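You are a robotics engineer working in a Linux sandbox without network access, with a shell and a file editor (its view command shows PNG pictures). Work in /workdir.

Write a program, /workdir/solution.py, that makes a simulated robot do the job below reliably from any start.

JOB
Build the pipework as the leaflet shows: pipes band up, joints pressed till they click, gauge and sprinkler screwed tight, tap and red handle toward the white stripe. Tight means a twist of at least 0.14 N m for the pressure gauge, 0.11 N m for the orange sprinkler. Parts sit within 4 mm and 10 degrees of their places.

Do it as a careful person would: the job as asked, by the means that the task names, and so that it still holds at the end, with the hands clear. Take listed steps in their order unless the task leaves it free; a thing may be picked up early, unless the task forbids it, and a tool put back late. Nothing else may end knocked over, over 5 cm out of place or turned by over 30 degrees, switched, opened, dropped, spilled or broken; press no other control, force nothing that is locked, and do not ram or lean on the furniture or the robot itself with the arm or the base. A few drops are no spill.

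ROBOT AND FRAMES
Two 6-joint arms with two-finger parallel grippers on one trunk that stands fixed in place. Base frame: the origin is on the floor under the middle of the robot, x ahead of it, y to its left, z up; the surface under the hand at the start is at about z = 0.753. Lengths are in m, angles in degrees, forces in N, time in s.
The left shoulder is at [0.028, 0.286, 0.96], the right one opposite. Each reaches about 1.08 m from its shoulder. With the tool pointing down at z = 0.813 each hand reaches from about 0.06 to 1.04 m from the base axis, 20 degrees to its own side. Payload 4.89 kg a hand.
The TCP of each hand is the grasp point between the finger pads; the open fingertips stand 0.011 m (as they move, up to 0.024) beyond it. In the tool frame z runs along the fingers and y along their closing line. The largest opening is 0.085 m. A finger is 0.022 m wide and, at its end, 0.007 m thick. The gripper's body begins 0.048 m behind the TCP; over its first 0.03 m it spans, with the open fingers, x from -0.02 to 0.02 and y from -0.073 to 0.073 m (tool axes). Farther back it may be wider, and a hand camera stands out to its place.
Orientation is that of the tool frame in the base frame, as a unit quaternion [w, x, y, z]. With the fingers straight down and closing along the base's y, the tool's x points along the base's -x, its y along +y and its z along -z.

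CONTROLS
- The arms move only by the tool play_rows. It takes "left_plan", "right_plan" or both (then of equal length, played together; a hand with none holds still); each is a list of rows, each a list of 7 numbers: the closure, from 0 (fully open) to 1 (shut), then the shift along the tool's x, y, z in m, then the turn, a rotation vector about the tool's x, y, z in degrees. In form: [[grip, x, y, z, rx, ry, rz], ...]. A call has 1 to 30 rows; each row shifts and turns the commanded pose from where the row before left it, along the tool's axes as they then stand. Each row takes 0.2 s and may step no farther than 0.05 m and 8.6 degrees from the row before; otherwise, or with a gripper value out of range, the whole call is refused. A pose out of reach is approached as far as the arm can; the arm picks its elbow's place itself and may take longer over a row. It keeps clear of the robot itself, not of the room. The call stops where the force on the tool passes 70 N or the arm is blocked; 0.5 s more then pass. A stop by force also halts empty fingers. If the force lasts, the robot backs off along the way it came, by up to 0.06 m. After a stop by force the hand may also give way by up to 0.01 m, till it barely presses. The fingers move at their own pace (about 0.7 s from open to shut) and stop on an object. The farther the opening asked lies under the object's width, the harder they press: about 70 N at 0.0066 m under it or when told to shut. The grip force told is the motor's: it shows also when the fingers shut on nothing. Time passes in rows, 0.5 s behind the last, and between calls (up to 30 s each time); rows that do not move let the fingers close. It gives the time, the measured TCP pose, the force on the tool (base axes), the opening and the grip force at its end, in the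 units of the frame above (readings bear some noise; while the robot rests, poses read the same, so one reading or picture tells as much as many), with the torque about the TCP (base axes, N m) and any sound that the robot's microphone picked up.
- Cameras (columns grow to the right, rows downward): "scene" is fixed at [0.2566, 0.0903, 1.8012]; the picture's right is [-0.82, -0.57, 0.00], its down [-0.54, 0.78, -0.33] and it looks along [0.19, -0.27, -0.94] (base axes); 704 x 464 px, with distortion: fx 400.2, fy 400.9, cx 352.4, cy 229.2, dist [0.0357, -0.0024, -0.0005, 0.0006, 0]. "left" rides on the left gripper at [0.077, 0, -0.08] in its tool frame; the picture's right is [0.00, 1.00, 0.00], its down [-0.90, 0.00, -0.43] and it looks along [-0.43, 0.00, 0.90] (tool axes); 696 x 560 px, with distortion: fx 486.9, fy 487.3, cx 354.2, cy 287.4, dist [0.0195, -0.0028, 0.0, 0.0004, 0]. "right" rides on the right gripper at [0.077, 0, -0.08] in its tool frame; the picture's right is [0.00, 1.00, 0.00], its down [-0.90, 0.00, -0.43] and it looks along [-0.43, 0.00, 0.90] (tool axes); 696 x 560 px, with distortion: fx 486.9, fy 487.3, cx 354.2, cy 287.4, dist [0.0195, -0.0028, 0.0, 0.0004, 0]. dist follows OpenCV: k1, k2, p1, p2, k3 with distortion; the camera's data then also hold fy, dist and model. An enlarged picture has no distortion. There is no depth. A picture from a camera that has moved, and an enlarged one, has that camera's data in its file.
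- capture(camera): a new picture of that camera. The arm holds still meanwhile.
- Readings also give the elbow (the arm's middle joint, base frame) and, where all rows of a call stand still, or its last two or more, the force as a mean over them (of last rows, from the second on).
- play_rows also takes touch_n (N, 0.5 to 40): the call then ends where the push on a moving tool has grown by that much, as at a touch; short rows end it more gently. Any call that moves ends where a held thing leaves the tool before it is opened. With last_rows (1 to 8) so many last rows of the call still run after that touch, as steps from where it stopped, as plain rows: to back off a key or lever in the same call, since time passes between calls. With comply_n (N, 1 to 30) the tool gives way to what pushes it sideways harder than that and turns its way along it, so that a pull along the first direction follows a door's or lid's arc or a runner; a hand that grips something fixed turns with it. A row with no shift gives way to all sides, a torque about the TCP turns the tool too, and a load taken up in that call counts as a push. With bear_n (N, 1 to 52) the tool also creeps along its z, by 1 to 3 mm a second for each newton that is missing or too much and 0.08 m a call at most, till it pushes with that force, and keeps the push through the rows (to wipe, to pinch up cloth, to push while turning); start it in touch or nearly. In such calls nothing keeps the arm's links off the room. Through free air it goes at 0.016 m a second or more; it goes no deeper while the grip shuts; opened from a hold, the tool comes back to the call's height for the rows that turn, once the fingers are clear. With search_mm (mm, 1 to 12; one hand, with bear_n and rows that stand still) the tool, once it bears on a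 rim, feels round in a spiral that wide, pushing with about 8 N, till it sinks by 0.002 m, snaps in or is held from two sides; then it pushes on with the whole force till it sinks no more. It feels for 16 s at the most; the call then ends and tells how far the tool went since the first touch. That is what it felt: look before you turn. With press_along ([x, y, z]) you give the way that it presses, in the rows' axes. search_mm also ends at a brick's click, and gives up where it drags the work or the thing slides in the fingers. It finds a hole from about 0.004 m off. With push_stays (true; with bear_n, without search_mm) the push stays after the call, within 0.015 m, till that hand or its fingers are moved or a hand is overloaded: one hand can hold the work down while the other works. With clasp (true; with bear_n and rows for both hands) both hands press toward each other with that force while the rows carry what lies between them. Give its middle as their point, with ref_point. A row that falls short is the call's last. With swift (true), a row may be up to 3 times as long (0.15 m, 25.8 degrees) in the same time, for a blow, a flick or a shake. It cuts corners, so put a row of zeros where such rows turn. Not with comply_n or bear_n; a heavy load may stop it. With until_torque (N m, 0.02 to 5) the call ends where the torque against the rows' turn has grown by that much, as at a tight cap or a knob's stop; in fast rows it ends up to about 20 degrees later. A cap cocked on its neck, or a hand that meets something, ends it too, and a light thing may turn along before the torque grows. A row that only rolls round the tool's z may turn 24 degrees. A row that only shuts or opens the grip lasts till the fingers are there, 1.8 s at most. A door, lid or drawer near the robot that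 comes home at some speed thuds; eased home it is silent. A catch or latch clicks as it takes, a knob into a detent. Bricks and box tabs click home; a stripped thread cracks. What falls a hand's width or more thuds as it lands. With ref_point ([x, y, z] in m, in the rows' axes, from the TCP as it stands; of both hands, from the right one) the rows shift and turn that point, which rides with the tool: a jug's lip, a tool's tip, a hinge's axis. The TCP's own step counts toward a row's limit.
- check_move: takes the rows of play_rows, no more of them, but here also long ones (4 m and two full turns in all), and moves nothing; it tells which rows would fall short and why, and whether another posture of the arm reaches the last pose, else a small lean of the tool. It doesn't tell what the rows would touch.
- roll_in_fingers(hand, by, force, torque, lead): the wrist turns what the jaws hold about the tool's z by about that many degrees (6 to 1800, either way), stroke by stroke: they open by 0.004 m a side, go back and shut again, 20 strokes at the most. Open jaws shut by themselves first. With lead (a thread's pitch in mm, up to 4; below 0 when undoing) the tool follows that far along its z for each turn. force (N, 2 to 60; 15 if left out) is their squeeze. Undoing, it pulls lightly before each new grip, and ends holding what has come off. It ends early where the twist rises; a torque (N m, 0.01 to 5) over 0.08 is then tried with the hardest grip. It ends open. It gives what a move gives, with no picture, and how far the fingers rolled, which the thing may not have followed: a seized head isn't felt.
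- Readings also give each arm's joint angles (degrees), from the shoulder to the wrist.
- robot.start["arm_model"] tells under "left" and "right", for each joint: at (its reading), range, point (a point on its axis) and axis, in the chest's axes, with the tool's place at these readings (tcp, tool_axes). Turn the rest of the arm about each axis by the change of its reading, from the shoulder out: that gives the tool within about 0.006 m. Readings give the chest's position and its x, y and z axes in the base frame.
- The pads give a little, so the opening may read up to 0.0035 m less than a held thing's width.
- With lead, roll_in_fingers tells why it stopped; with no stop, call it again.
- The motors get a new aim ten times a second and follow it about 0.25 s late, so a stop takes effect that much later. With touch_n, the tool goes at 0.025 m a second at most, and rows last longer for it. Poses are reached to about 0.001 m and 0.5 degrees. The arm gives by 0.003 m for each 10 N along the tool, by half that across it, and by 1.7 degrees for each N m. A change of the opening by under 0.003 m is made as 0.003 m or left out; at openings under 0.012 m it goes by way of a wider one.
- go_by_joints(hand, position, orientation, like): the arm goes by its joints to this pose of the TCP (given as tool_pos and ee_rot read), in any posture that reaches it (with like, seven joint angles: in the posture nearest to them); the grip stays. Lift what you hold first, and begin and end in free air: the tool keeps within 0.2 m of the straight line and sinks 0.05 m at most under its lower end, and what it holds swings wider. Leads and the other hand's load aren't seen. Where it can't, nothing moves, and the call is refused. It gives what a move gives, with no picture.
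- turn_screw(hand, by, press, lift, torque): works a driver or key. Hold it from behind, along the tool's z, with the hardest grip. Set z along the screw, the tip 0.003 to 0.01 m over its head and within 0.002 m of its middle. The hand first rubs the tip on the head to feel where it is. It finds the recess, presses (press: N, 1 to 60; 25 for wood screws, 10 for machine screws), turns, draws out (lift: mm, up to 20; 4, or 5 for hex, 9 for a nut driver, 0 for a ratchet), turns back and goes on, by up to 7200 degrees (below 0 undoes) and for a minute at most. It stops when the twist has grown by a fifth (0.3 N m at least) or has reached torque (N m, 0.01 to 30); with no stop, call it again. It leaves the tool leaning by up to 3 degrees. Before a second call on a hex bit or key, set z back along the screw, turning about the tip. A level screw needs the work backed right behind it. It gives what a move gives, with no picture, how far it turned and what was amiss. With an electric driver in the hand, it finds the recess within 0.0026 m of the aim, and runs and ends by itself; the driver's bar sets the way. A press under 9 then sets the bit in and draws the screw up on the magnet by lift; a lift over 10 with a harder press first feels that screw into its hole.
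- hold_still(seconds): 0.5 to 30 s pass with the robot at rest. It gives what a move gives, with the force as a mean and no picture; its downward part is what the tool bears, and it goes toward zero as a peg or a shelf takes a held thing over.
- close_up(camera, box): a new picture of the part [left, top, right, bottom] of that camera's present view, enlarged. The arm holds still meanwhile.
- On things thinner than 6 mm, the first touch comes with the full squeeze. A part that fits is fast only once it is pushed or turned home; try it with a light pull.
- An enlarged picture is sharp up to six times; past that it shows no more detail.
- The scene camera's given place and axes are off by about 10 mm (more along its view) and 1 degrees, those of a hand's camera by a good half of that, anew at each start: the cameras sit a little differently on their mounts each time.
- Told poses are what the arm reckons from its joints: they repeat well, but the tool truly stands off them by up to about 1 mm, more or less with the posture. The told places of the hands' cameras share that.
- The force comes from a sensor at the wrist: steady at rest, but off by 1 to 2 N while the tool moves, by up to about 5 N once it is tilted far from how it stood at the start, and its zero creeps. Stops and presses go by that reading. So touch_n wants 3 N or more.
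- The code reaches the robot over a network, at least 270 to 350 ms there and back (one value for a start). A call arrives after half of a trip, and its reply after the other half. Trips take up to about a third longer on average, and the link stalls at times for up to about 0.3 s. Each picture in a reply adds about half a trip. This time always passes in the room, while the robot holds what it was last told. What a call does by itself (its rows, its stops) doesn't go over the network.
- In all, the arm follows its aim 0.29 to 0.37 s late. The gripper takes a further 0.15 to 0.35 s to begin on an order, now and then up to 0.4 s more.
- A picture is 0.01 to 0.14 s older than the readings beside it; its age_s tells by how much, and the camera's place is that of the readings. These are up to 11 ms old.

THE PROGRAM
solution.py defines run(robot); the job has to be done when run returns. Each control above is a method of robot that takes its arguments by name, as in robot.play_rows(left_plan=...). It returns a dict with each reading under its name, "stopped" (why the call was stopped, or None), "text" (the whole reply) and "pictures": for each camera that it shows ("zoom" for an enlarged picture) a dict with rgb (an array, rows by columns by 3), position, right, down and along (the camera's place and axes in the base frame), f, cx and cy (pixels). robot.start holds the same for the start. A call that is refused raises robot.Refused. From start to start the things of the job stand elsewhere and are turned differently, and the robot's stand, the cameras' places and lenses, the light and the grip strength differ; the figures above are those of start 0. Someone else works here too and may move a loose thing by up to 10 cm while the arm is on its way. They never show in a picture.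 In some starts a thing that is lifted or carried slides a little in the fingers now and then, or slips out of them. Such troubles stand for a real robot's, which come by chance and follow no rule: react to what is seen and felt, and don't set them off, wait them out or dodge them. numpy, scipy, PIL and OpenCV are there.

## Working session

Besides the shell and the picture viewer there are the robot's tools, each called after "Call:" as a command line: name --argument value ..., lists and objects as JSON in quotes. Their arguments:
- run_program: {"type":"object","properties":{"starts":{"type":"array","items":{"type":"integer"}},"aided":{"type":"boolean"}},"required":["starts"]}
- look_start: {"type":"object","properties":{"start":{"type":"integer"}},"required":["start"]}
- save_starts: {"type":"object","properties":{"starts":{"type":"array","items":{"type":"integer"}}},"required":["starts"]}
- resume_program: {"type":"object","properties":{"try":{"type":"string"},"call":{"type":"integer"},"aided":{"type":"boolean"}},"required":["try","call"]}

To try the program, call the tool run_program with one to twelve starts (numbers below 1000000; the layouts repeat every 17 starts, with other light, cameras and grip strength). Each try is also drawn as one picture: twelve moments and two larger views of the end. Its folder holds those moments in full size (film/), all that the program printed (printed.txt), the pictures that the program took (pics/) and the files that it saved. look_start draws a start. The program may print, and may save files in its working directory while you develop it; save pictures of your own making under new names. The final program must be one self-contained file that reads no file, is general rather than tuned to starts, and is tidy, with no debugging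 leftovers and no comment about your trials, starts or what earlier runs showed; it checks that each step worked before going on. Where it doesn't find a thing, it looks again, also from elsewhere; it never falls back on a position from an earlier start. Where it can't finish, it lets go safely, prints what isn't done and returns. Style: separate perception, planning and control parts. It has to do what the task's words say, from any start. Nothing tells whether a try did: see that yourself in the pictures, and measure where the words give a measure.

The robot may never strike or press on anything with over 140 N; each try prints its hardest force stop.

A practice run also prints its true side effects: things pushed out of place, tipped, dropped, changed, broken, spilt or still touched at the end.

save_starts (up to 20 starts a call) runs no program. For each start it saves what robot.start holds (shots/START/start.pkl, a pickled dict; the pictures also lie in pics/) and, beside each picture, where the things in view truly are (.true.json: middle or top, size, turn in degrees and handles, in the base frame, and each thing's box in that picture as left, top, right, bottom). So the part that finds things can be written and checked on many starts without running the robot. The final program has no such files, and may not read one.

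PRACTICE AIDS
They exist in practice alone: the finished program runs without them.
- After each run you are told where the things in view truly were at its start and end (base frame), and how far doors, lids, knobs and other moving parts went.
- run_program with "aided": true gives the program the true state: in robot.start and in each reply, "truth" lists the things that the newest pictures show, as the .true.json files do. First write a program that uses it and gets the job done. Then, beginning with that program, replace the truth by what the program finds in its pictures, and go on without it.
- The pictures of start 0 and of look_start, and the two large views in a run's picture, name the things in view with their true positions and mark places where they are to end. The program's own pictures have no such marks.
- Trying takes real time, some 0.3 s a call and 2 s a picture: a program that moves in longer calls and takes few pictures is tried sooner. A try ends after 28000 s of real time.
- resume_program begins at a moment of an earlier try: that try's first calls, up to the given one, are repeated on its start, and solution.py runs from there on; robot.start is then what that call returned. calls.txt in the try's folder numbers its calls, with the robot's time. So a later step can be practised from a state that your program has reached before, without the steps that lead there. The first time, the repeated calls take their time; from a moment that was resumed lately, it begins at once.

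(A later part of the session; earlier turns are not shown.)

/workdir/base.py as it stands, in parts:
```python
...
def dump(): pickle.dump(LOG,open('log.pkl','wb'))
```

View /workdir/v/a.jpg

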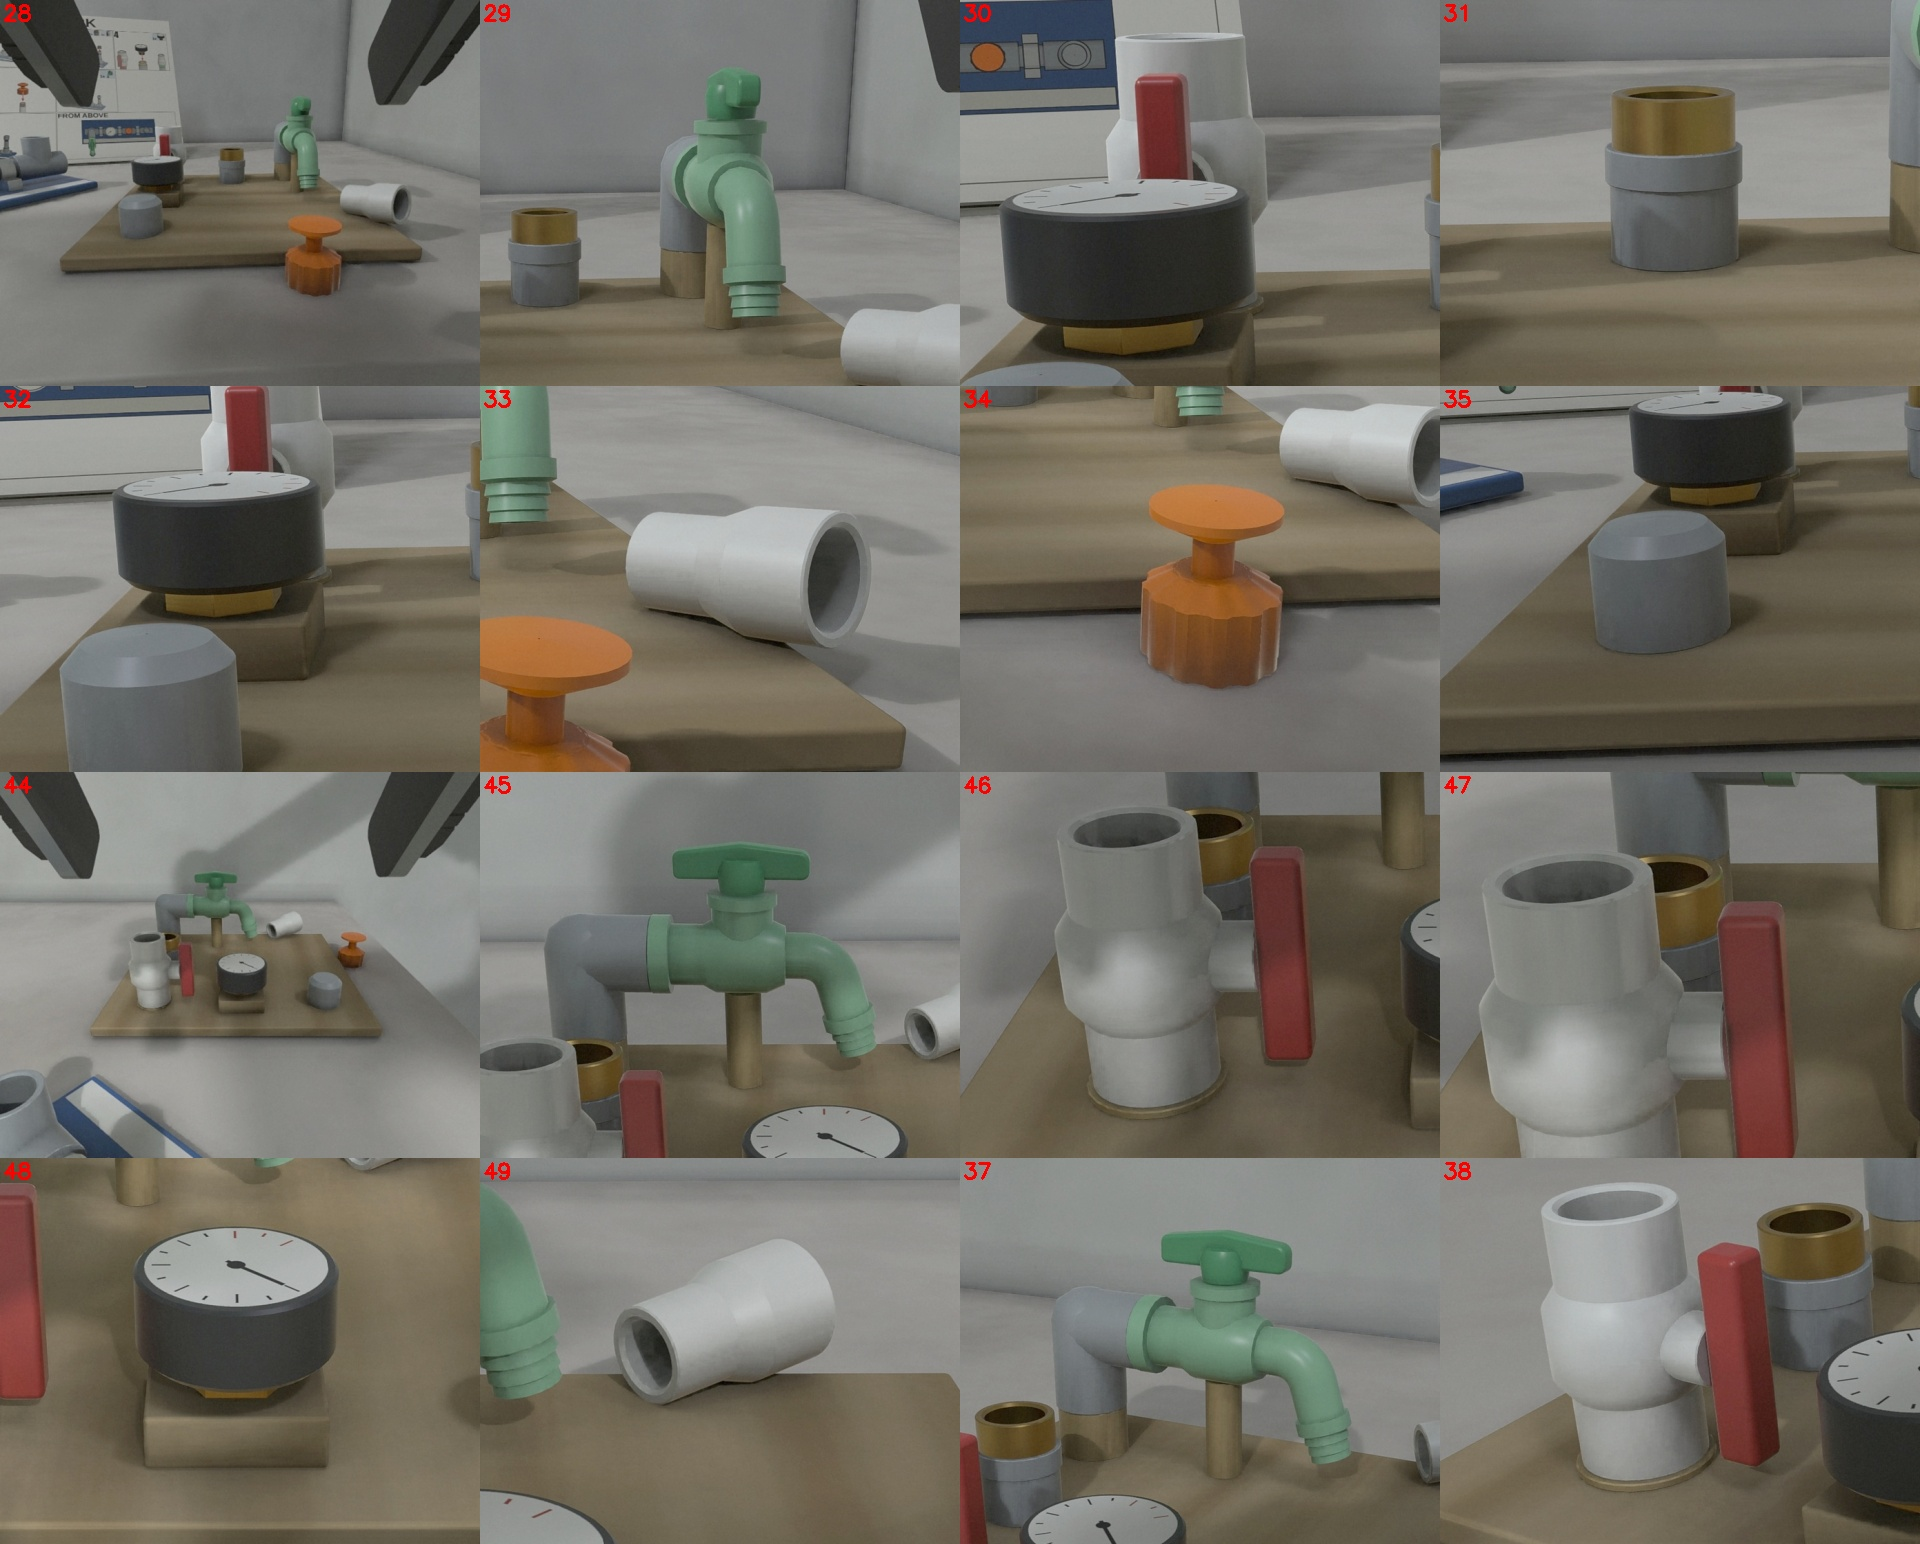

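```bash
cd /workdir; python3 - <<'E'
import cv2,glob,numpy as np
def L(i):
    f=glob.glob('/workdir/runs/004_start6/s%02d_*'%i)[0]
    im=cv2.imread(f)[::-1,::-1]; im=(255*(im/255.)**0.7).astype(np.uint8)
    im=cv2.resize(im,(620,498),interpolation=cv2.INTER_AREA);cv2.putText(im,str(i),(3,20),0,.7,(0,0,255),2);return im
cv2.imwrite('/workdir/v/a.jpg',np.vstack([np.hstack([L(i) for i in r]) for r in ([2,5,9],[61,65,66])]))
E
```

```text
(no output)
```

View /workdir/v/a.jpg

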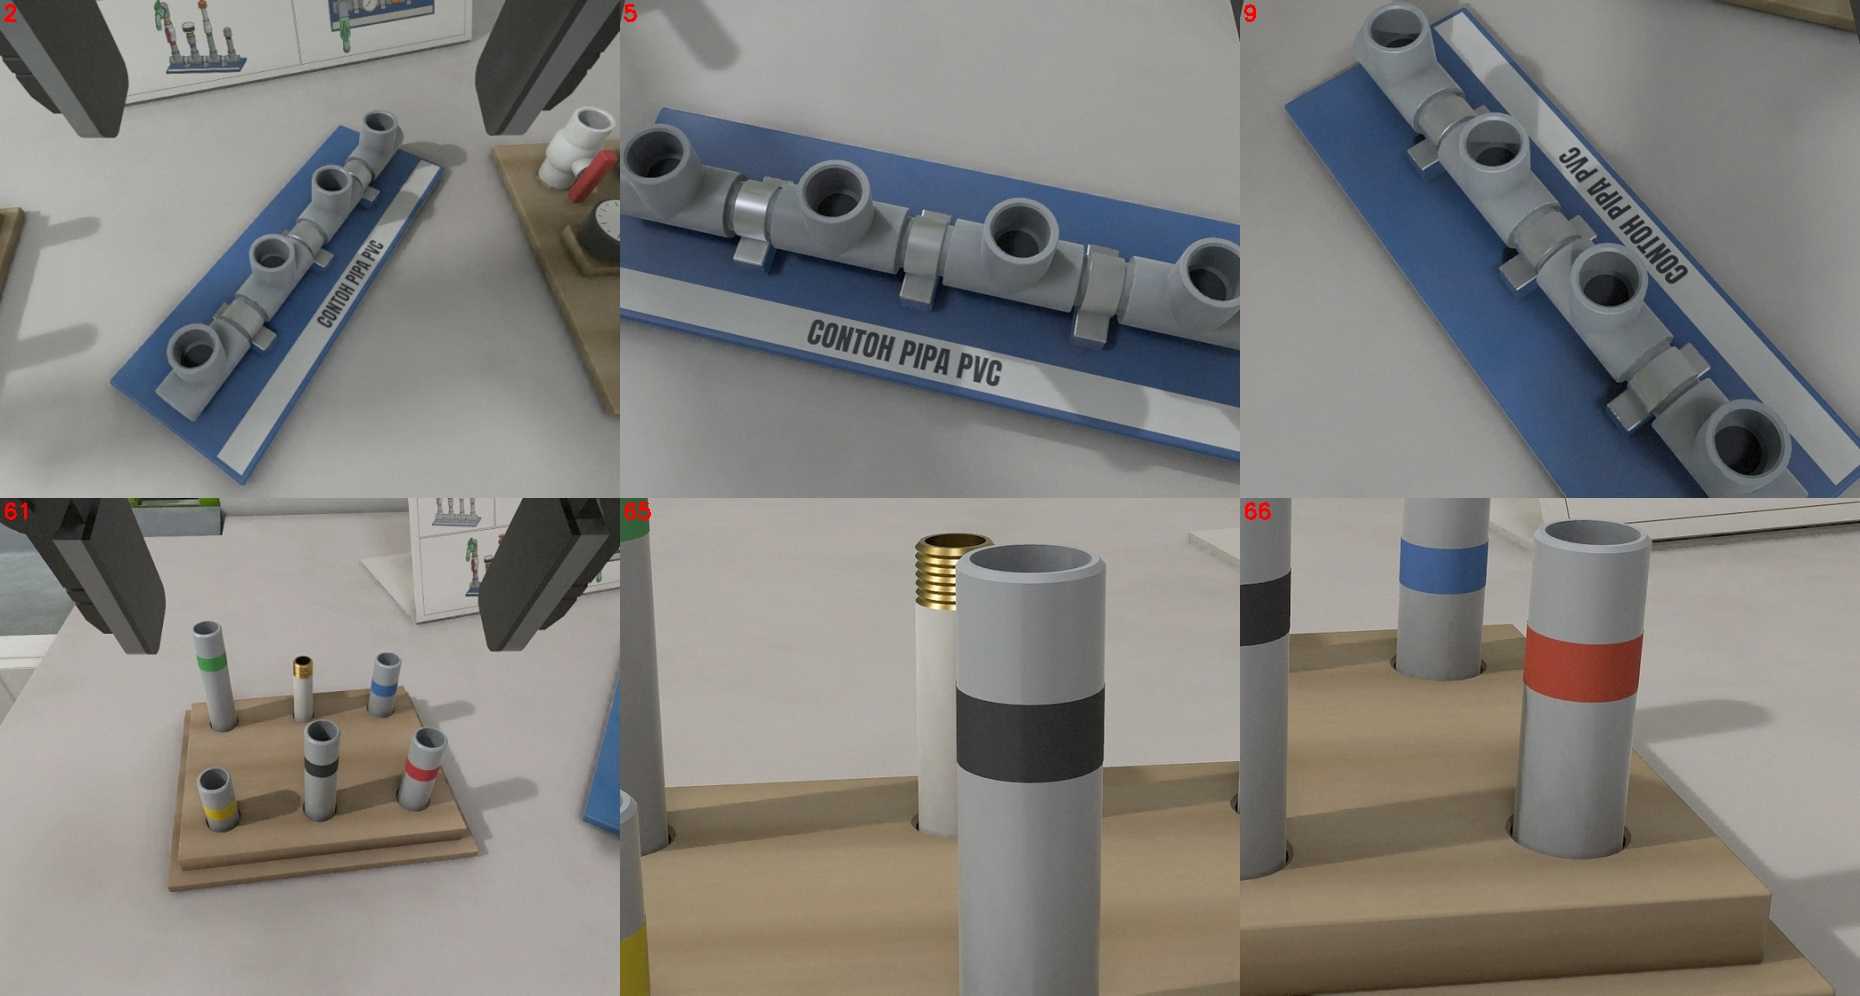

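```bash
mkdir -p /workdir/src && cd /workdir
cat > src/10_geometry.py <<'E'
import itertools
import re
from dataclasses import dataclass

import cv2
import numpy as np
from scipy.spatial.transform import Rotation

# ======================================================================================
# Geometry
# ======================================================================================

MM = 0.001
X, Y, Z = np.eye(3)


def unit(v):
    v = np.asarray(v, float)
    return v / np.maximum(np.linalg.norm(v, axis=-1, keepdims=True), 1e-12)


def frame(rotation=None, position=(0, 0, 0)):
    pose = np.eye(4)
    if rotation is not None:
        pose[:3, :3] = rotation
    pose[:3, 3] = position
    return pose


def shift(v):
    return frame(None, v)


def turn(axis, degrees):
    return frame(cv2.Rodrigues(unit(axis) * np.radians(degrees))[0])


def turn_about(point, axis, degrees):
    return shift(point) @ turn(axis, degrees) @ shift(-np.asarray(point))


def inverse(pose):
    return frame(pose[:3, :3].T, -pose[:3, :3].T @ pose[:3, 3])


def apply(pose, points):
    return np.asarray(points) @ pose[:3, :3].T + pose[:3, 3]


def angle_between(a, b):
    return float(np.degrees(np.arccos(np.clip(unit(a) @ unit(b), -1, 1))))


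def swing(a, b):
    """The shortest turn that takes direction a to direction b."""
    axis = np.cross(unit(a), unit(b))
    if np.linalg.norm(axis) < 1e-9:
        axis = np.cross(a, X if abs(unit(a)[0]) < 0.9 else Y)
    return turn(axis, angle_between(a, b))


def rotation_vector(rotation):
    return Rotation.from_matrix(rotation[:3, :3]).as_rotvec(degrees=True)


def gap(a, b):
    """Distance and angle between two poses."""
    step = inverse(a) @ b
    return np.linalg.norm(step[:3, 3]), np.linalg.norm(rotation_vector(step))


def heading(v):
    return float(np.degrees(np.arctan2(v[1], v[0])))


def wrap(degrees):
    return (degrees + 180) % 360 - 180


def spread(length, step):
    """Evenly spaced fractions that sample a length about every step."""
    count = max(1, int(round(length / step)))
    return (np.arange(count) + 0.5) / count


def ray_spans(origins, directions, low, high):
    """Where rays enter and leave an axis-aligned box."""
    slope = 1 / np.where(np.abs(directions) < 1e-9, 1e-9, directions)
    a, b = (low - origins) * slope, (high - origins) * slope
    return np.maximum(np.minimum(a, b).max(1), 0), np.maximum(a, b).min(1)


class Solid:
    """A simple body with its own frame. Edges are rows of point, tangent and outward."""

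    pose = np.eye(4)

    def to_local(self, points):
        return (points - self.pose[:3, 3]) @ self.pose[:3, :3]

    def to_parent(self, rows):
        rows = rows @ self.pose[:3, :3].T
        rows[:, 0] += self.pose[:3, 3]
        return rows


class Box(Solid):
    """A block given by its x, y and z ranges in mm."""

    def __init__(self, x, y, z, colour=None, pose=np.eye(4)):
        low, high = np.sort(np.array([x, y, z], float), axis=1).T * MM
        self.pose, self.half, self.colour = pose @ shift((low + high) / 2), (high - low) / 2, colour

    def corners(self):
        return apply(self.pose, self.half * list(itertools.product((-1, 1), repeat=3)))

    def distance(self, points):
        beyond = np.abs(self.to_local(points)) - self.half
        return np.linalg.norm(np.maximum(beyond, 0), axis=-1) + np.minimum(beyond.max(-1), 0)

    def hides(self, points, eye):
        start = self.to_local(points)
        enter, leave = ray_spans(start, self.to_local(eye) - start, -self.half, self.half)
        return enter < np.minimum(leave, 1)

    def edges(self, eye, step):
        eye, axes, rows = self.to_local(eye), np.eye(3), [np.zeros((0, 3, 3))]
        for along, a, b in ((0, 1, 2), (1, 0, 2), (2, 0, 1)):
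            for sa, sb in itertools.product((-1, 1), repeat=2):
                facing = sa * eye[a] > self.half[a] or sb * eye[b] > self.half[b]
                sliver = self.half[along] < MM or (sb < 0 and self.half[b] < MM)
                if facing and not sliver:
                    outward = sa * axes[a] + sb * axes[b]
                    places = 2 * spread(2 * self.half[along], step)[:, None] - 1
                    points = (outward + places * axes[along]) * self.half
                    rows.append(np.stack(np.broadcast_arrays(points, axes[along], outward), 1))
        return self.to_parent(np.concatenate(rows))

    def surface(self, step):
        axes, rows = np.eye(3), []
        for normal, a, b in ((0, 1, 2), (1, 0, 2), (2, 0, 1)):
            u, v = np.meshgrid(*[2 * spread(2 * self.half[k], step) - 1 for k in (a, b)])
            face = u.reshape(-1, 1) * axes[a] + v.reshape(-1, 1) * axes[b]
            for outward in (axes[normal], -axes[normal]):
                rows.append(np.stack(np.broadcast_arrays((face + outward) * self.half, outward), 1))
        rows = self.to_parent(np.concatenate(rows))
        return rows, [self.colour] * len(rows)


class Lathe(Solid):
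    """A turned body. Its outline (radius, height in mm, and a colour where that changes)
    runs up the outside and back down the inside."""

    CELL, BORDER = 0.2 * MM, 12 * MM

    def __init__(self, outline, origin=(0, 0, 0), axis=Z):
        self.pose = shift(np.array(origin) * MM) @ swing(Z, axis)
        self.starts = np.array([vertex[:2] for vertex in outline], float) * MM
        self.ends = np.roll(self.starts, -1, axis=0)
        self.normals = unit(self.ends - self.starts) @ np.array([[0, -1], [1, 0]])
        self.colours = list(itertools.accumulate(
            (vertex[2] if len(vertex) > 2 else None for vertex in outline), lambda a, b: b or a))
        radius, top = self.starts.max(0)
        self.low = np.array([-radius, -radius, self.starts[:, 1].min()])
        self.high = np.array([radius, radius, top])
        self.corner = np.array([0, self.low[2] - self.BORDER])
        size = ((np.array([radius, top]) + self.BORDER - self.corner) / self.CELL).astype(int)
        section = np.zeros(size[::-1], np.uint8)
        cv2.fillPoly(section, [np.round((self.starts - self.corner) / self.CELL).astype(int)], 1)
        self.field = self.CELL * (cv2.distanceTransform(1 - section, cv2.DIST_L2, 5)
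                                  - cv2.distanceTransform(section, cv2.DIST_L2, 5))

    def local_distance(self, local):
        column = np.hypot(local[..., 0], local[..., 1]) / self.CELL + 0.5
        row = (local[..., 2] - self.corner[1]) / self.CELL + 0.5
        near_row = np.clip(row, 0, self.field.shape[0] - 1)
        near_column = np.minimum(column, self.field.shape[1] - 1)
        beyond = np.hypot(row - near_row, column - near_column) * self.CELL
        return self.field[near_row.astype(int), near_column.astype(int)] + beyond

    def distance(self, points):
        return self.local_distance(self.to_local(points))

    def hides(self, points, eye):
        start = self.to_local(points)
        way = unit(self.to_local(eye) - start)
        enter, leave = ray_spans(start, way, self.low, self.high)
        hidden = enter < leave
        if hidden.any():
            span = (leave - enter)[hidden]
            reach = enter[hidden, None] + span[:, None] * spread(span.max(), 1.3 * MM)
            samples = start[hidden, None] + reach[..., None] * way[hidden, None]
            hidden[hidden] = (self.local_distance(samples) < -0.2 * MM).any(1)
        return hidden

    @staticmethod
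    def ring(radius, step):
        angles = 2 * np.pi * spread(2 * np.pi * radius, step)
        return np.stack([np.cos(angles), np.sin(angles), 0 * angles], 1)

    def edges(self, eye, step):
        eye, rows = self.to_local(eye), [np.zeros((0, 3, 3))]
        for k in range(len(self.starts)):
            rows += self.crease(k, eye, step) + self.flanks(k, eye, step)
        return self.to_parent(np.concatenate(rows))

    def crease(self, k, eye, step):
        """The circle at one corner of the outline, where it can show as an edge."""
        (radius, height), before, after = self.starts[k], self.normals[k - 1], self.normals[k]
        if radius < MM:
            return []
        radial = self.ring(radius, step)
        sight = np.stack([radial @ eye - radius, np.full(len(radial), eye[2] - height)], 1)
        sharp = before @ after < 0.5 or self.colours[k] != self.colours[k - 1]
        shows = (np.logical_or if sharp else np.logical_xor)(sight @ before > 0, sight @ after > 0)
        radial, outward = radial[shows], unit(before + after)
        return [np.stack([radius * radial + height * Z, radial[:, [1, 0, 2]] * (-1, 1, 0),
                          outward[0] * radial + outward[1] * Z], 1)]

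    def flanks(self, k, eye, step):
        """The two silhouette lines of one outer band of the outline."""
        start, end, normal = self.starts[k], self.ends[k], self.normals[k]
        length = np.linalg.norm(end - start)
        if normal[0] < 0.3 or length < 0.6 * step:
            return []
        cosine = (normal @ start - normal[1] * eye[2]) / (normal[0] * np.hypot(*eye[:2]) + 1e-9)
        if abs(cosine) >= 1:
            return []
        line, rows = start + spread(length, step)[:, None] * (end - start), []
        for sign in (-1, 1):
            angle = np.arctan2(eye[1], eye[0]) + sign * np.arccos(cosine)
            plane = np.array([[np.cos(angle), np.sin(angle), 0], Z])
            rows.append(np.stack(np.broadcast_arrays(line, (end - start) / length, normal), 1) @ plane)
        return rows

    def surface(self, step):
        rows, colours = [], []
        for start, end, normal, colour in zip(self.starts, self.ends, self.normals, self.colours):
            if max(start[0], end[0]) == 0:
                continue
            for fraction in spread(np.linalg.norm(end - start), step):
                radius, height = start + fraction * (end - start)
                radial = self.ring(radius, step)
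                rows.append(np.stack([radius * radial + height * Z,
                                      normal[0] * radial + normal[1] * Z], 1))
                colours += [colour] * len(radial)
        return self.to_parent(np.concatenate(rows)), colours


class Shape:
    """A rigid thing made of solids, with points spread over its skin."""

    def __init__(self, *solids, step=2.5 * MM):
        self.solids, self.step = solids, step
        skins = [solid.surface(step) for solid in solids]
        rows = np.concatenate([rows for rows, _ in skins])
        exposed = self.distance(rows[:, 0] + 0.5 * MM * rows[:, 1]) > 0
        self.points, self.normals = rows[exposed, 0], rows[exposed, 1]
        self.colours = np.concatenate([colours for _, colours in skins])[exposed]
        self.middle = (self.points.min(0) + self.points.max(0)) / 2
        self.radius = np.linalg.norm(self.points - self.middle, axis=1).max()
        self.height = self.points[:, 2].max()
        self.round = len(solids) == 1

    def distance(self, points):
        return np.min([solid.distance(points) for solid in self.solids], axis=0)

    def hides(self, points, eye):
        return np.any([solid.hides(points, eye) for solid in self.solids], axis=0)

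    def edges(self, eye, step):
        """The edges that can be seen from eye, all in the shape's frame."""
        rows = np.concatenate([solid.edges(eye, step) for solid in self.solids])
        return rows[~self.hides(rows[:, 0] + 0.5 * MM * rows[:, 2], eye)]
E
cat > build.py <<'E'
import glob,sys
s='\n\n'.join(open(f).read().rstrip('\n')+'\n' for f in sorted(glob.glob('/workdir/src/*.py')))
open('/workdir/lib.py','w').write(s)
if len(sys.argv)>1:
    extra=''.join('\n\n'+open(f).read() for f in sys.argv[1:] if f!='final')
    open('/workdir/solution.py','w').write(s+extra)
E
python3 build.py
cat > meas.py <<'E'
from lib import *
import pickle
def campose(p): 
    u,_,vt=np.linalg.svd(np.array([p['right'],p['down'],p['along']]).T); return frame(u@vt,p['position'])
def proj(p,P,corr=np.eye(4)):
    q=apply(inverse(campose(p)@corr),P);x=q[...,0]/q[...,2];y=q[...,1]/q[...,2]
    k1,k2,p1,p2,k3=p.get('dist',np.zeros(5));r2=x*x+y*y;g=1+k1*r2+k2*r2*r2
    return np.stack([p['cx']+p['f']*(x*g+2*p1*x*y+p2*(r2+2*x*x)),p['cy']+p.get('fy',p['f'])*(y*g+p1*(r2+2*y*y)+2*p2*x*y)],-1)
def rect(p,o,a,b,ra,rb,sc,corr=np.eye(4),g=10,gam=.7):
    A,B=np.meshgrid(np.arange(ra[0],ra[1],1/sc),np.arange(rb[1],rb[0],-1/sc))
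    uv=proj(p,np.array(o)+MM*(A[...,None]*a+B[...,None]*b),corr).astype(np.float32)
    im=cv2.remap(p['rgb'][...,::-1].copy(),uv[...,0],uv[...,1],cv2.INTER_CUBIC);im=(255*(im/255.)**gam).astype(np.uint8)
    ov=im.copy()
    for x in range(int(np.ceil(ra[0]/g))*g,int(ra[1]),g):
        c=int((x-ra[0])*sc);cv2.line(ov,(c,0),(c,9999),(0,255,255) if x else (0,0,255),1)
    for y in range(int(np.ceil(rb[0]/g))*g,int(rb[1]),g):
        c=int((rb[1]-y)*sc);cv2.line(ov,(0,c),(9999,c),(0,255,255) if y else (0,0,255),1)
    im=cv2.addWeighted(im,.7,ov,.3,0)
    for x in range(int(np.ceil(ra[0]/g))*g,int(ra[1]),g): cv2.putText(im,str(x),(int((x-ra[0])*sc)+1,10),0,.35,(255,0,255),1)
    for y in range(int(np.ceil(rb[0]/g))*g,int(rb[1]),g): cv2.putText(im,str(y),(0,int((rb[1]-y)*sc)-1),0,.35,(255,0,255),1)
    return im
def tile(ims,cols):
    rows=[]
    for k in range(0,len(ims),cols):
        r=ims[k:k+cols];h=max(i.shape[0] for i in r)
        rows.append(np.hstack([np.pad(i,((0,h-i.shape[0]),(0,2),(0,0))) for i in r]))
    w=max(r.shape[1] for r in rows)
    return np.vstack([np.pad(r,((0,2),(0,w-r.shape[1]),(0,0))) for r in rows])
def truthof(s):
    import json
    T={}
    for c in ['scene','left','right']:
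        for t in json.load(open(f'/workdir/shots/{s}/pics/000_{c}.true.json'))['things']: T[t['name']]=t
    return T
E
python3 - <<'E'
from meas import *
L=pickle.load(open('runs/004_start6/log.pkl','rb'));T=truthof(6)
h=T['pipe header'];R=turn(Z,h['yaw'])
o=np.array(h['centre']);o[2]=h['foot_top_z'][0]
cv2.imwrite('v/a.jpg',tile([rect(L[0]['pic'],o+[0,0,z],R[:3,0],R[:3,1],(-165,165),(-65,65),4.5) for z in (0.012,0.063)],1))
print({k:v for k,v in L[1]['pic'].items() if k!='rgb'})
for l in L[:12:2]: print(np.round(inverse(frame(l['R'],l['p']))@campose(l['pic']),4)[:3].ravel())
E
```

```text
{'position': array([ 0.6965, -0.098 ,  1.1153]), 'right': array([-2.3e-03,  1.0e+00, -9.0e-04]), 'down': array([0.9999, 0.0023, 0.011 ]), 'along': array([ 1.1e-02, -8.0e-04, -1.0e+00]), 'f': 841.6, 'cx': 350.1, 'cy': 282.4, 'age_s': 0.077}
[-1.000e-04 -9.019e-01 -4.320e-01  7.650e-02  1.000e+00  5.000e-04
 -1.200e-03 -1.200e-03  1.300e-03 -4.320e-01  9.019e-01 -7.980e-02]
[-6.000e-04 -9.018e-01 -4.322e-01  7.670e-02  1.000e+00 -2.000e-04
 -9.000e-04 -1.100e-03  7.000e-04 -4.322e-01  9.018e-01 -7.980e-02]
[ 6.000e-04 -9.028e-01 -4.301e-01  7.670e-02  1.000e+00  1.000e-03
 -8.000e-04 -1.300e-03  1.100e-03 -4.301e-01  9.028e-01 -7.970e-02]
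[ 8.000e-04 -9.038e-01 -4.279e-01  7.650e-02  1.000e+00  9.000e-04
 -0.000e+00 -1.200e-03  4.000e-04 -4.279e-01  9.038e-01 -7.980e-02]
[-7.000e-04 -9.022e-01 -4.314e-01  7.670e-02  1.000e+00 -5.000e-04
 -5.000e-04 -7.000e-04  3.000e-04 -4.314e-01  9.022e-01 -8.000e-02]
[ 1.100e-03 -9.022e-01 -4.313e-01  7.670e-02  1.000e+00  6.000e-04
  1.500e-03 -9.000e-04 -1.100e-03 -4.313e-01  9.022e-01 -7.930e-02]
```

View /workdir/v/a.jpg

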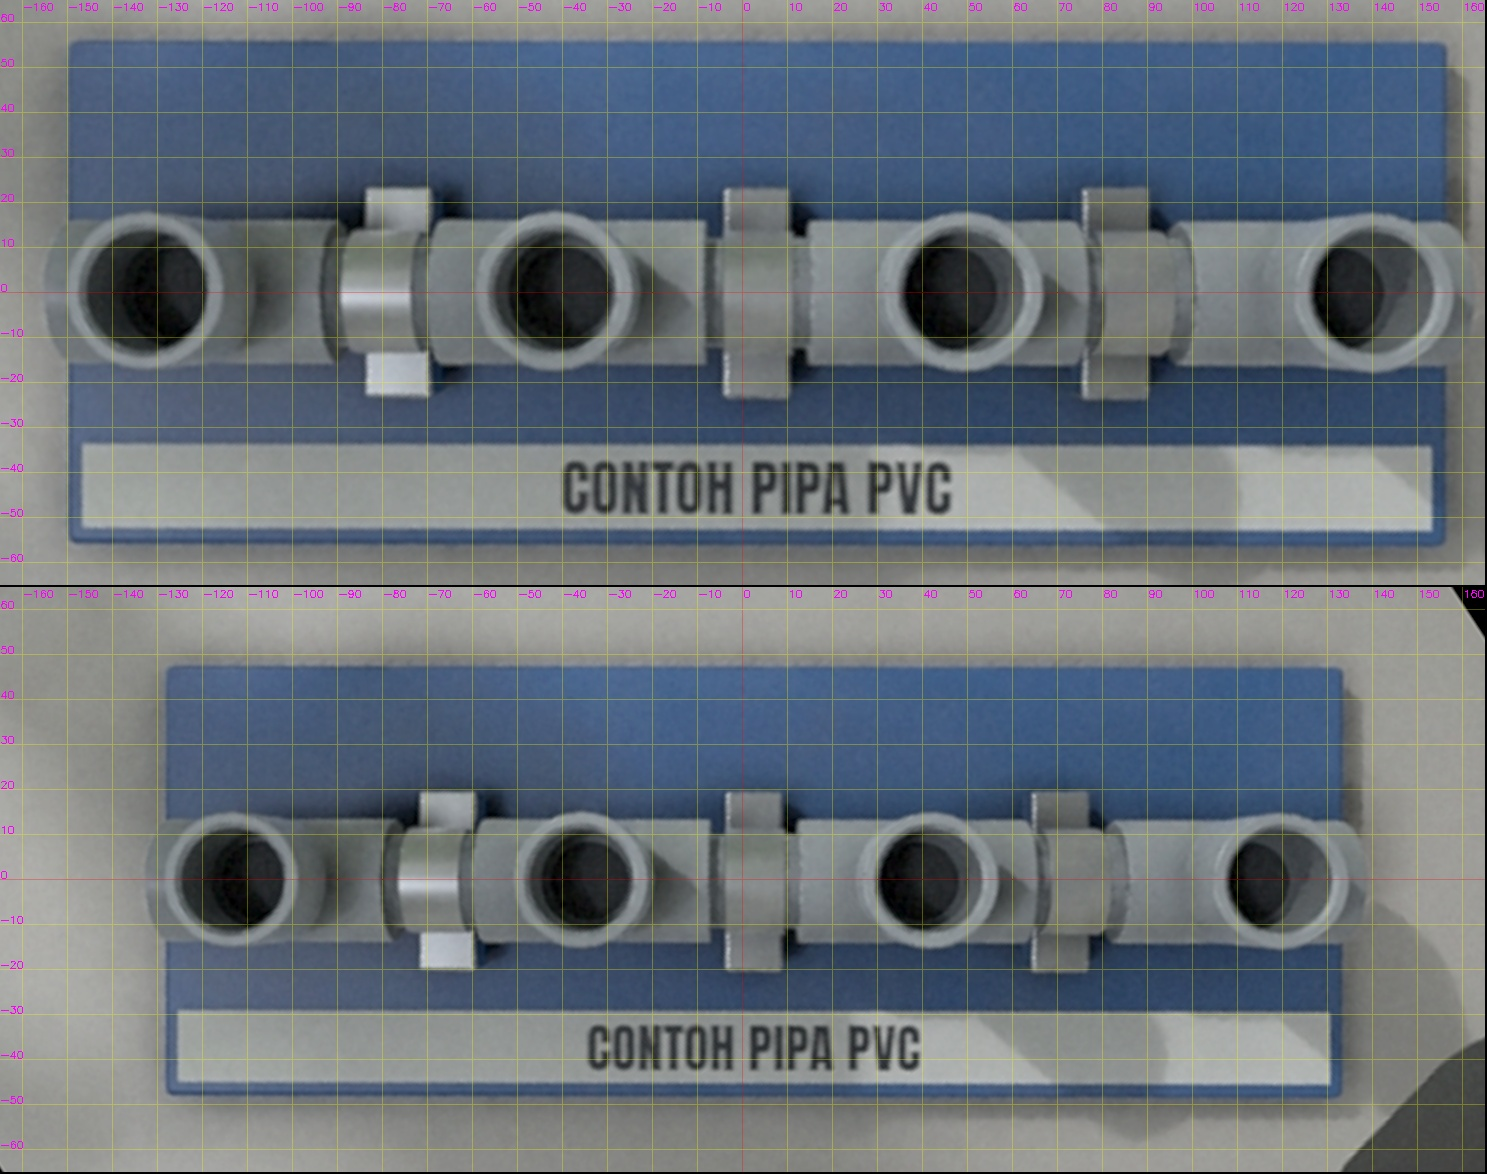

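```bash
cd /workdir && cat > src/20_parts.py <<'E'
# ======================================================================================
# The kit (sizes in mm; z is up as a part is built in, with z = 0 at its foot)
# ======================================================================================

OUTLETS = (-114, -38, 38, 114)


def rod(radius, start, end, colour):
    way = np.subtract(end, start)
    length = np.linalg.norm(way)
    return Lathe([(0, 0, colour), (radius, 0), (radius, length), (0, length)], start, way)


def header_shape(plate=12,top=63,sp=38,ro=14.3,ri=11.3,s0=-51.5,s1=-33.5,sl=147.5,hz=30,bot=45,rt=14.3,tl=28.5):
    solids = [Box((-150, 150), (-55, 55), (0, plate), "blue"),
              Box((-sl, sl), (s0, s1), (plate-.5, plate+.3), "white")]
    for x in (-3*sp,-sp,sp,3*sp):
        solids.append(rod(rt, (x - tl, 0, hz), (x + tl, 0, hz), "grey"))
        solids.append(Lathe([(0, hz, "grey"), (ro, hz), (ro, top), (ri, top, "bore"), (ri, bot), (0, bot)], (x, 0, 0)))
    return Shape(*solids, step=4 * MM)
E
cat > src/30_vision.py <<'E'
# ======================================================================================
# Perception: pictures, and fitting shapes to their edges
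# ======================================================================================


@dataclass(eq=False)
class Thing:
    name: str
    shape: Shape
    pose: np.ndarray

    @property
    def middle(self):
        return apply(self.pose, self.shape.middle)

    @property
    def axis(self):
        return self.pose[:3, 2]

    @property
    def points(self):
        return apply(self.pose, self.shape.points)

    def at(self, pose):
        return Thing(self.name, self.shape, pose)

    def distance(self, points):
        return self.shape.distance(apply(inverse(self.pose), points))

    def hides(self, points, eye):
        way = unit(points - eye)
        to_middle = self.middle - eye
        hidden = to_middle @ to_middle - (way @ to_middle) ** 2 < (self.shape.radius + 3 * MM) ** 2
        if hidden.any():
            back = inverse(self.pose)
            hidden[hidden] = self.shape.hides(apply(back, points[hidden]), apply(back, eye))
        return hidden


class Mount:
    """How a camera truly sits, relative to its told place."""

    def __init__(self):
        self.error = np.eye(4)


class View:
    """One picture with its camera model, and the hand that was in front of it."""

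    def __init__(self, picture, mount, hand=()):
        axes = np.array([picture["right"], picture["down"], picture["along"]], float).T
        self.told = frame(Rotation.from_matrix(axes).as_matrix(), picture["position"])
        self.mount, self.hand = mount, hand
        self.focal = np.array([picture["f"], picture.get("fy", picture["f"])])
        self.centre = np.array([picture["cx"], picture["cy"]])
        self.distortion = picture.get("dist", np.zeros(5))
        self.rgb = np.ascontiguousarray(picture["rgb"], np.uint8)
        self.size = np.array(self.rgb.shape[1::-1])
        self.tone = np.log(cv2.GaussianBlur(self.rgb.astype(np.float32), (0, 0), 0.7) + 40)

    @property
    def pose(self):
        return self.told @ self.mount.error

    @property
    def eye(self):
        return self.pose[:3, 3]

    def project(self, points):
        seen = apply(inverse(self.pose), points)
        flat = np.clip(seen[..., :2] / np.maximum(seen[..., 2:], 1e-6), -2, 2)
        x, y = flat[..., 0], flat[..., 1]
        k1, k2, p1, p2, k3 = self.distortion
        r2 = np.minimum(x * x + y * y, 2)
        gain = 1 + r2 * (k1 + r2 * (k2 + r2 * k3))
        return self.centre + self.focal * np.stack(
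            [x * gain + 2 * p1 * x * y + p2 * (r2 + 2 * x * x),
             y * gain + 2 * p2 * x * y + p1 * (r2 + 2 * y * y)], -1)

    def contains(self, pixels, border=3):
        return ((pixels > border) & (pixels < self.size - 1 - border)).all(-1)

    def sees(self, points, others):
        seen = self.contains(self.project(points))
        for blocker in (*self.hand, *others):
            if seen.any():
                seen[seen] = ~blocker.hides(points[seen], self.eye)
        return seen

    def outline(self, thing, others, step=None):
        """The visible edge points of a thing and their tangents, in the thing's frame."""
        rows = thing.shape.edges(apply(inverse(thing.pose), self.eye), step or 0.7 * thing.shape.step)
        return rows[self.sees(apply(thing.pose, rows[:, 0] + 0.5 * MM * rows[:, 2]), others), :2]

    def across(self, points, tangents):
        """Pixels of edge points, and the picture directions across those edges."""
        pixels = self.project(points)
        along = unit(self.project(points + 0.5 * MM * tangents) - pixels)
        return pixels, along[:, ::-1] * (1, -1)

    def nearest_edges(self, pixels, normals, reach):
        """How far along each normal the likeliest edge lies, and how clear it is (0 to 1)."""
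        taps = np.arange(-np.ceil(reach) - 2, np.ceil(reach) + 3)
        line = pixels[:, None] + taps[:, None] * normals[:, None]
        aside = (normals[:, ::-1] * (1.5, -1.5))[:, None]
        left, middle, right = (sample(self.tone, line + k * aside) for k in (-1, 0, 1))
        profile = (left + middle + right) / 3
        slope = np.linalg.norm(profile[:, 2:] - profile[:, :-2], axis=2)
        before, here, after = slope[:, :-2], slope[:, 1:-1], slope[:, 2:]
        askew = np.linalg.norm(right - left, axis=2)[:, 2:-2]
        clarity = here ** 2 / (here ** 2 + 2 * askew ** 2 + 0.06 ** 2) * (here >= before) * (here > after)
        offsets = taps[2:-2] + 0.5 * (after - before) / np.maximum(2 * here - before - after, 1e-6)
        best = np.argmax(clarity * np.exp(-(taps[2:-2] / reach) ** 2), 1)[:, None]
        return np.take_along_axis(offsets, best, 1)[:, 0], np.take_along_axis(clarity, best, 1)[:, 0]


def sample(image, pixels):
    """Picture values at a (rows, columns, 2) array of pixel places."""
    return cv2.remap(image, np.asarray(pixels, np.float32), None, cv2.INTER_LINEAR,
                     borderMode=cv2.BORDER_REPLICATE)


def edge_equations(view, thing, outline, reach):
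    """Linear equations that tie a small move of the thing to the edges that the view shows."""
    points = apply(thing.pose, outline[:, 0])
    pixels, normals = view.across(points, outline[:, 1] @ thing.pose[:3, :3].T)
    seen = apply(inverse(view.pose), points)
    reach = float(np.clip(reach * view.focal[0] / np.median(seen[:, 2]), 1.5, 30))
    offsets, clarity = view.nearest_edges(pixels, normals, reach)
    pull = normals * view.focal / seen[:, 2:]
    pull = np.c_[pull, -(pull * seen[:, :2]).sum(1) / seen[:, 2]]
    of_camera = -np.c_[pull, np.cross(seen, pull)]
    pull = pull @ view.pose[:3, :3].T
    of_thing = np.c_[pull, np.cross(points - thing.middle, pull)]
    return of_thing, of_camera, np.clip(offsets, -40, 40), clarity, np.full(len(points), 0.4 * reach)


def solve_robustly(jacobian, offsets, clarity, scale, stiffness, drift):
    """A step that explains the offsets, discounting outliers and held back by a prior."""
    step = np.zeros(jacobian.shape[1])
    for tightness in (0.6, 1.0, 1.5):
        weights = clarity / (1 + (tightness * (offsets - jacobian @ step) / scale) ** 2)
        weighted = jacobian.T * weights
        step = np.linalg.solve(weighted @ jacobian + stiffness, weighted @ offsets - stiffness @ drift)
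    return step


def nudge(step, centre):
    return shift(centre + step[:3]) @ frame(cv2.Rodrigues(step[3:])[0]) @ shift(-centre)


def leeway(across, height, tilt, spin):
    """Prior stiffness of a pose that may be off by so many mm and degrees."""
    return np.diag(np.r_[np.array([across, across, height]) * MM, np.radians([tilt, tilt, spin])] ** -2)


FREE, STANDING = leeway(4, 4, 8, 8), leeway(4, 4, 0.001, 8)
COARSE, FINE = (5, 4, 3, 2, 1.5, 1, 1), (2, 1.5, 1, 0.7, 0.7)


def fit(thing, views, others=(), stiffness=FREE, reaches=COARSE):
    """The thing, moved so that its edges lie on those in the views."""
    first = thing
    for round_, reach in enumerate(reaches):
        if round_ % 2 == 0:
            outlines = [(view, view.outline(thing, others)) for view in views]
        terms = [edge_equations(view, thing, outline, reach * MM)
                 for view, outline in outlines if len(outline) > 5]
        if not terms:
            break
        jacobian, _, *measured = (np.concatenate(column) for column in zip(*terms))
        drift = np.r_[thing.middle - first.middle, np.radians(rotation_vector(thing.pose @ inverse(first.pose)))]
        step = solve_robustly(jacobian, *measured, stiffness, drift)
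        if thing.shape.round:
            step[3:] -= (step[3:] @ thing.axis) * thing.axis
        thing = thing.at(nudge(step, thing.middle) @ thing.pose)
    return thing


def calibrate(thing, views, others=(), reaches=(6, 5, 4, 3, 2, 1.5, 1, 1)):
    """Fit a level thing together with the mount of the camera that took the views."""
    mount = views[0].mount
    stiffness = np.diag(np.r_[np.diag(STANDING), np.diag(leeway(3, 3, 0.4, 0.4))])
    for reach in reaches:
        outlines = [(view, view.outline(thing, others)) for view in views]
        terms = [edge_equations(view, thing, outline, reach * MM)
                 for view, outline in outlines if len(outline) > 5]
        of_thing, of_camera, *measured = (np.concatenate(column) for column in zip(*terms))
        drift = np.r_[np.zeros(6), mount.error[:3, 3], np.radians(rotation_vector(mount.error))]
        step = solve_robustly(np.c_[of_thing, of_camera], *measured, stiffness, drift)
        thing = thing.at(nudge(step[:6], thing.middle) @ thing.pose)
        mount.error = mount.error @ nudge(step[6:], np.zeros(3))
    return thing
E
cat >> meas.py <<'E'
def draw(v,things,sc=1,crop=None,others=None):
    im=cv2.resize((255*(v.rgb[...,::-1]/255.)**.75).astype(np.uint8),None,fx=sc,fy=sc,interpolation=cv2.INTER_CUBIC)
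    for t in things:
        o=v.outline(t,[x for x in things if x is not t] if others is None else others)
        for u in v.project(apply(t.pose,o[:,0])): cv2.circle(im,tuple(int(k) for k in np.round(((u+.5)*sc-.5)*4)),3,(255,0,255),-1,cv2.LINE_AA,2)
    if crop is not None:
        u=(v.project(crop[0])*sc).astype(int);h=crop[1]
        im=np.pad(im,((h,h),(h,h),(0,0)));u=np.clip(u,0,np.array(im.shape[1::-1])-2*h);im=im[u[1]:u[1]+2*h,u[0]:u[0]+2*h]
    return im
def cost(t,views,others=()):
    e=[];
    for v in views:
        o=v.outline(t,others)
        if len(o)>5:
            _,_,off,cl,sc=edge_equations(v,t,o,1*MM);e.append(cl*np.exp(-(off/1.0)**2))
    return np.concatenate(e).mean()
E
python3 build.py; python3 - <<'E'
from meas import *
import time,inspect
L=pickle.load(open('runs/004_start6/log.pkl','rb'));T=truthof(6)
h=T['pipe header'];o=np.array(h['centre']);o[2]=h['foot_top_z'][0]
m=Mount();V=[View(l['pic'],m) for l in L[:12]]
par={k:v.default for k,v in inspect.signature(header_shape).parameters.items()}
t=Thing('h',header_shape(),shift(o)@turn(Z,h['yaw']))
t0=time.time();t=calibrate(t,V);print(time.time()-t0)
for it,d in enumerate((1,.7,.5,.3,.2,.15)):
    print(t.pose[:3,3],heading(t.pose[:3,0]),m.error[:3,3],rotation_vector(m.error),cost(t,V))
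    c0=cost(t,V)
    for k in par:
        for s in (-d,d):
            p2=dict(par);p2[k]=round(p2[k]+s*(0.3 if k=='sp' else 1),2);t2=Thing('h',header_shape(**p2),t.pose);c=cost(t2,V)
            if c>c0: c0,par,t=c,p2,t2;break
    t=calibrate(t,V,reaches=(1.5,1,1));print(par)
pickle.dump(m.error,open('cal6r.pkl','wb'))
cv2.imwrite('v/a.jpg',tile([draw(V[i],[t],1.3) for i in (2,5,9,11)],2))
E
```

```text
0.6174345016479492
[ 0.69890411 -0.09799267  0.75259108] -33.70371211966322 [ 0.00133005 -0.00371668  0.00788109] [-0.19709225 -0.12913192  0.57001091] 0.4877192475416719
{'plate': 11, 'top': 64, 'sp': 38, 'ro': 14.3, 'ri': 11.3, 's0': -51.5, 's1': -33.5, 'sl': 147.5, 'hz': 30, 'bot': 46, 'rt': 14.3, 'tl': 27.5}
[ 0.69878152 -0.09798017  0.75291218] -34.035804954130114 [ 0.00156053 -0.00184271  0.00723033] [ 0.13007417 -0.17457983  0.89359283] 0.5490399037924995
{'plate': 11, 'top': 63.3, 'sp': 38, 'ro': 15.0, 'ri': 11.3, 's0': -51.5, 's1': -33.5, 'sl': 147.5, 'hz': 30, 'bot': 46, 'rt': 15.0, 'tl': 27.5}
[ 0.69875599 -0.09799895  0.75323697] -33.864178194837585 [ 0.00119157 -0.00219998  0.00667798] [ 0.07761971 -0.11425118  0.7454609 ] 0.5781329166563293
{'plate': 11, 'top': 63.3, 'sp': 38, 'ro': 14.5, 'ri': 11.3, 's0': -52.0, 's1': -33.5, 'sl': 148.0, 'hz': 30.5, 'bot': 46, 'rt': 15.0, 'tl': 27.5}
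[ 0.69876394 -0.09790452  0.75317027] -34.03173986316967 [ 0.00177135 -0.0022588   0.0064347 ] [ 0.06307885 -0.21104645  0.89359032] 0.6181598840807137
{'plate': 10.7, 'top': 63.6, 'sp': 38, 'ro': 14.8, 'ri': 11.3, 's0': -52.0, 's1': -33.5, 'sl': 148.0, 'hz': 30.5, 'bot': 46, 'rt': 14.7, 'tl': 27.5}
[ 0.69878179 -0.09791586  0.75311116] -33.96747266908458 [ 0.00144    -0.00165917  0.00647483] [ 0.17292611 -0.15475134  0.84692628] 0.6533257807940236
{'plate': 10.5, 'top': 63.6, 'sp': 38, 'ro': 14.8, 'ri': 11.3, 's0': -52.0, 's1': -33.3, 'sl': 148.2, 'hz': 30.5, 'bot': 46.2, 'rt': 14.7, 'tl': 27.3}
[ 0.69876469 -0.09795848  0.75314695] -33.92218265831796 [ 0.00125409 -0.00149699  0.00650904] [ 0.20365608 -0.12190895  0.81029127] 0.6639485943492658
{'plate': 10.5, 'top': 63.6, 'sp': 38, 'ro': 14.8, 'ri': 11.3, 's0': -52.0, 's1': -33.3, 'sl': 148.2, 'hz': 30.5, 'bot': 46.2, 'rt': 14.85, 'tl': 27.3}
```

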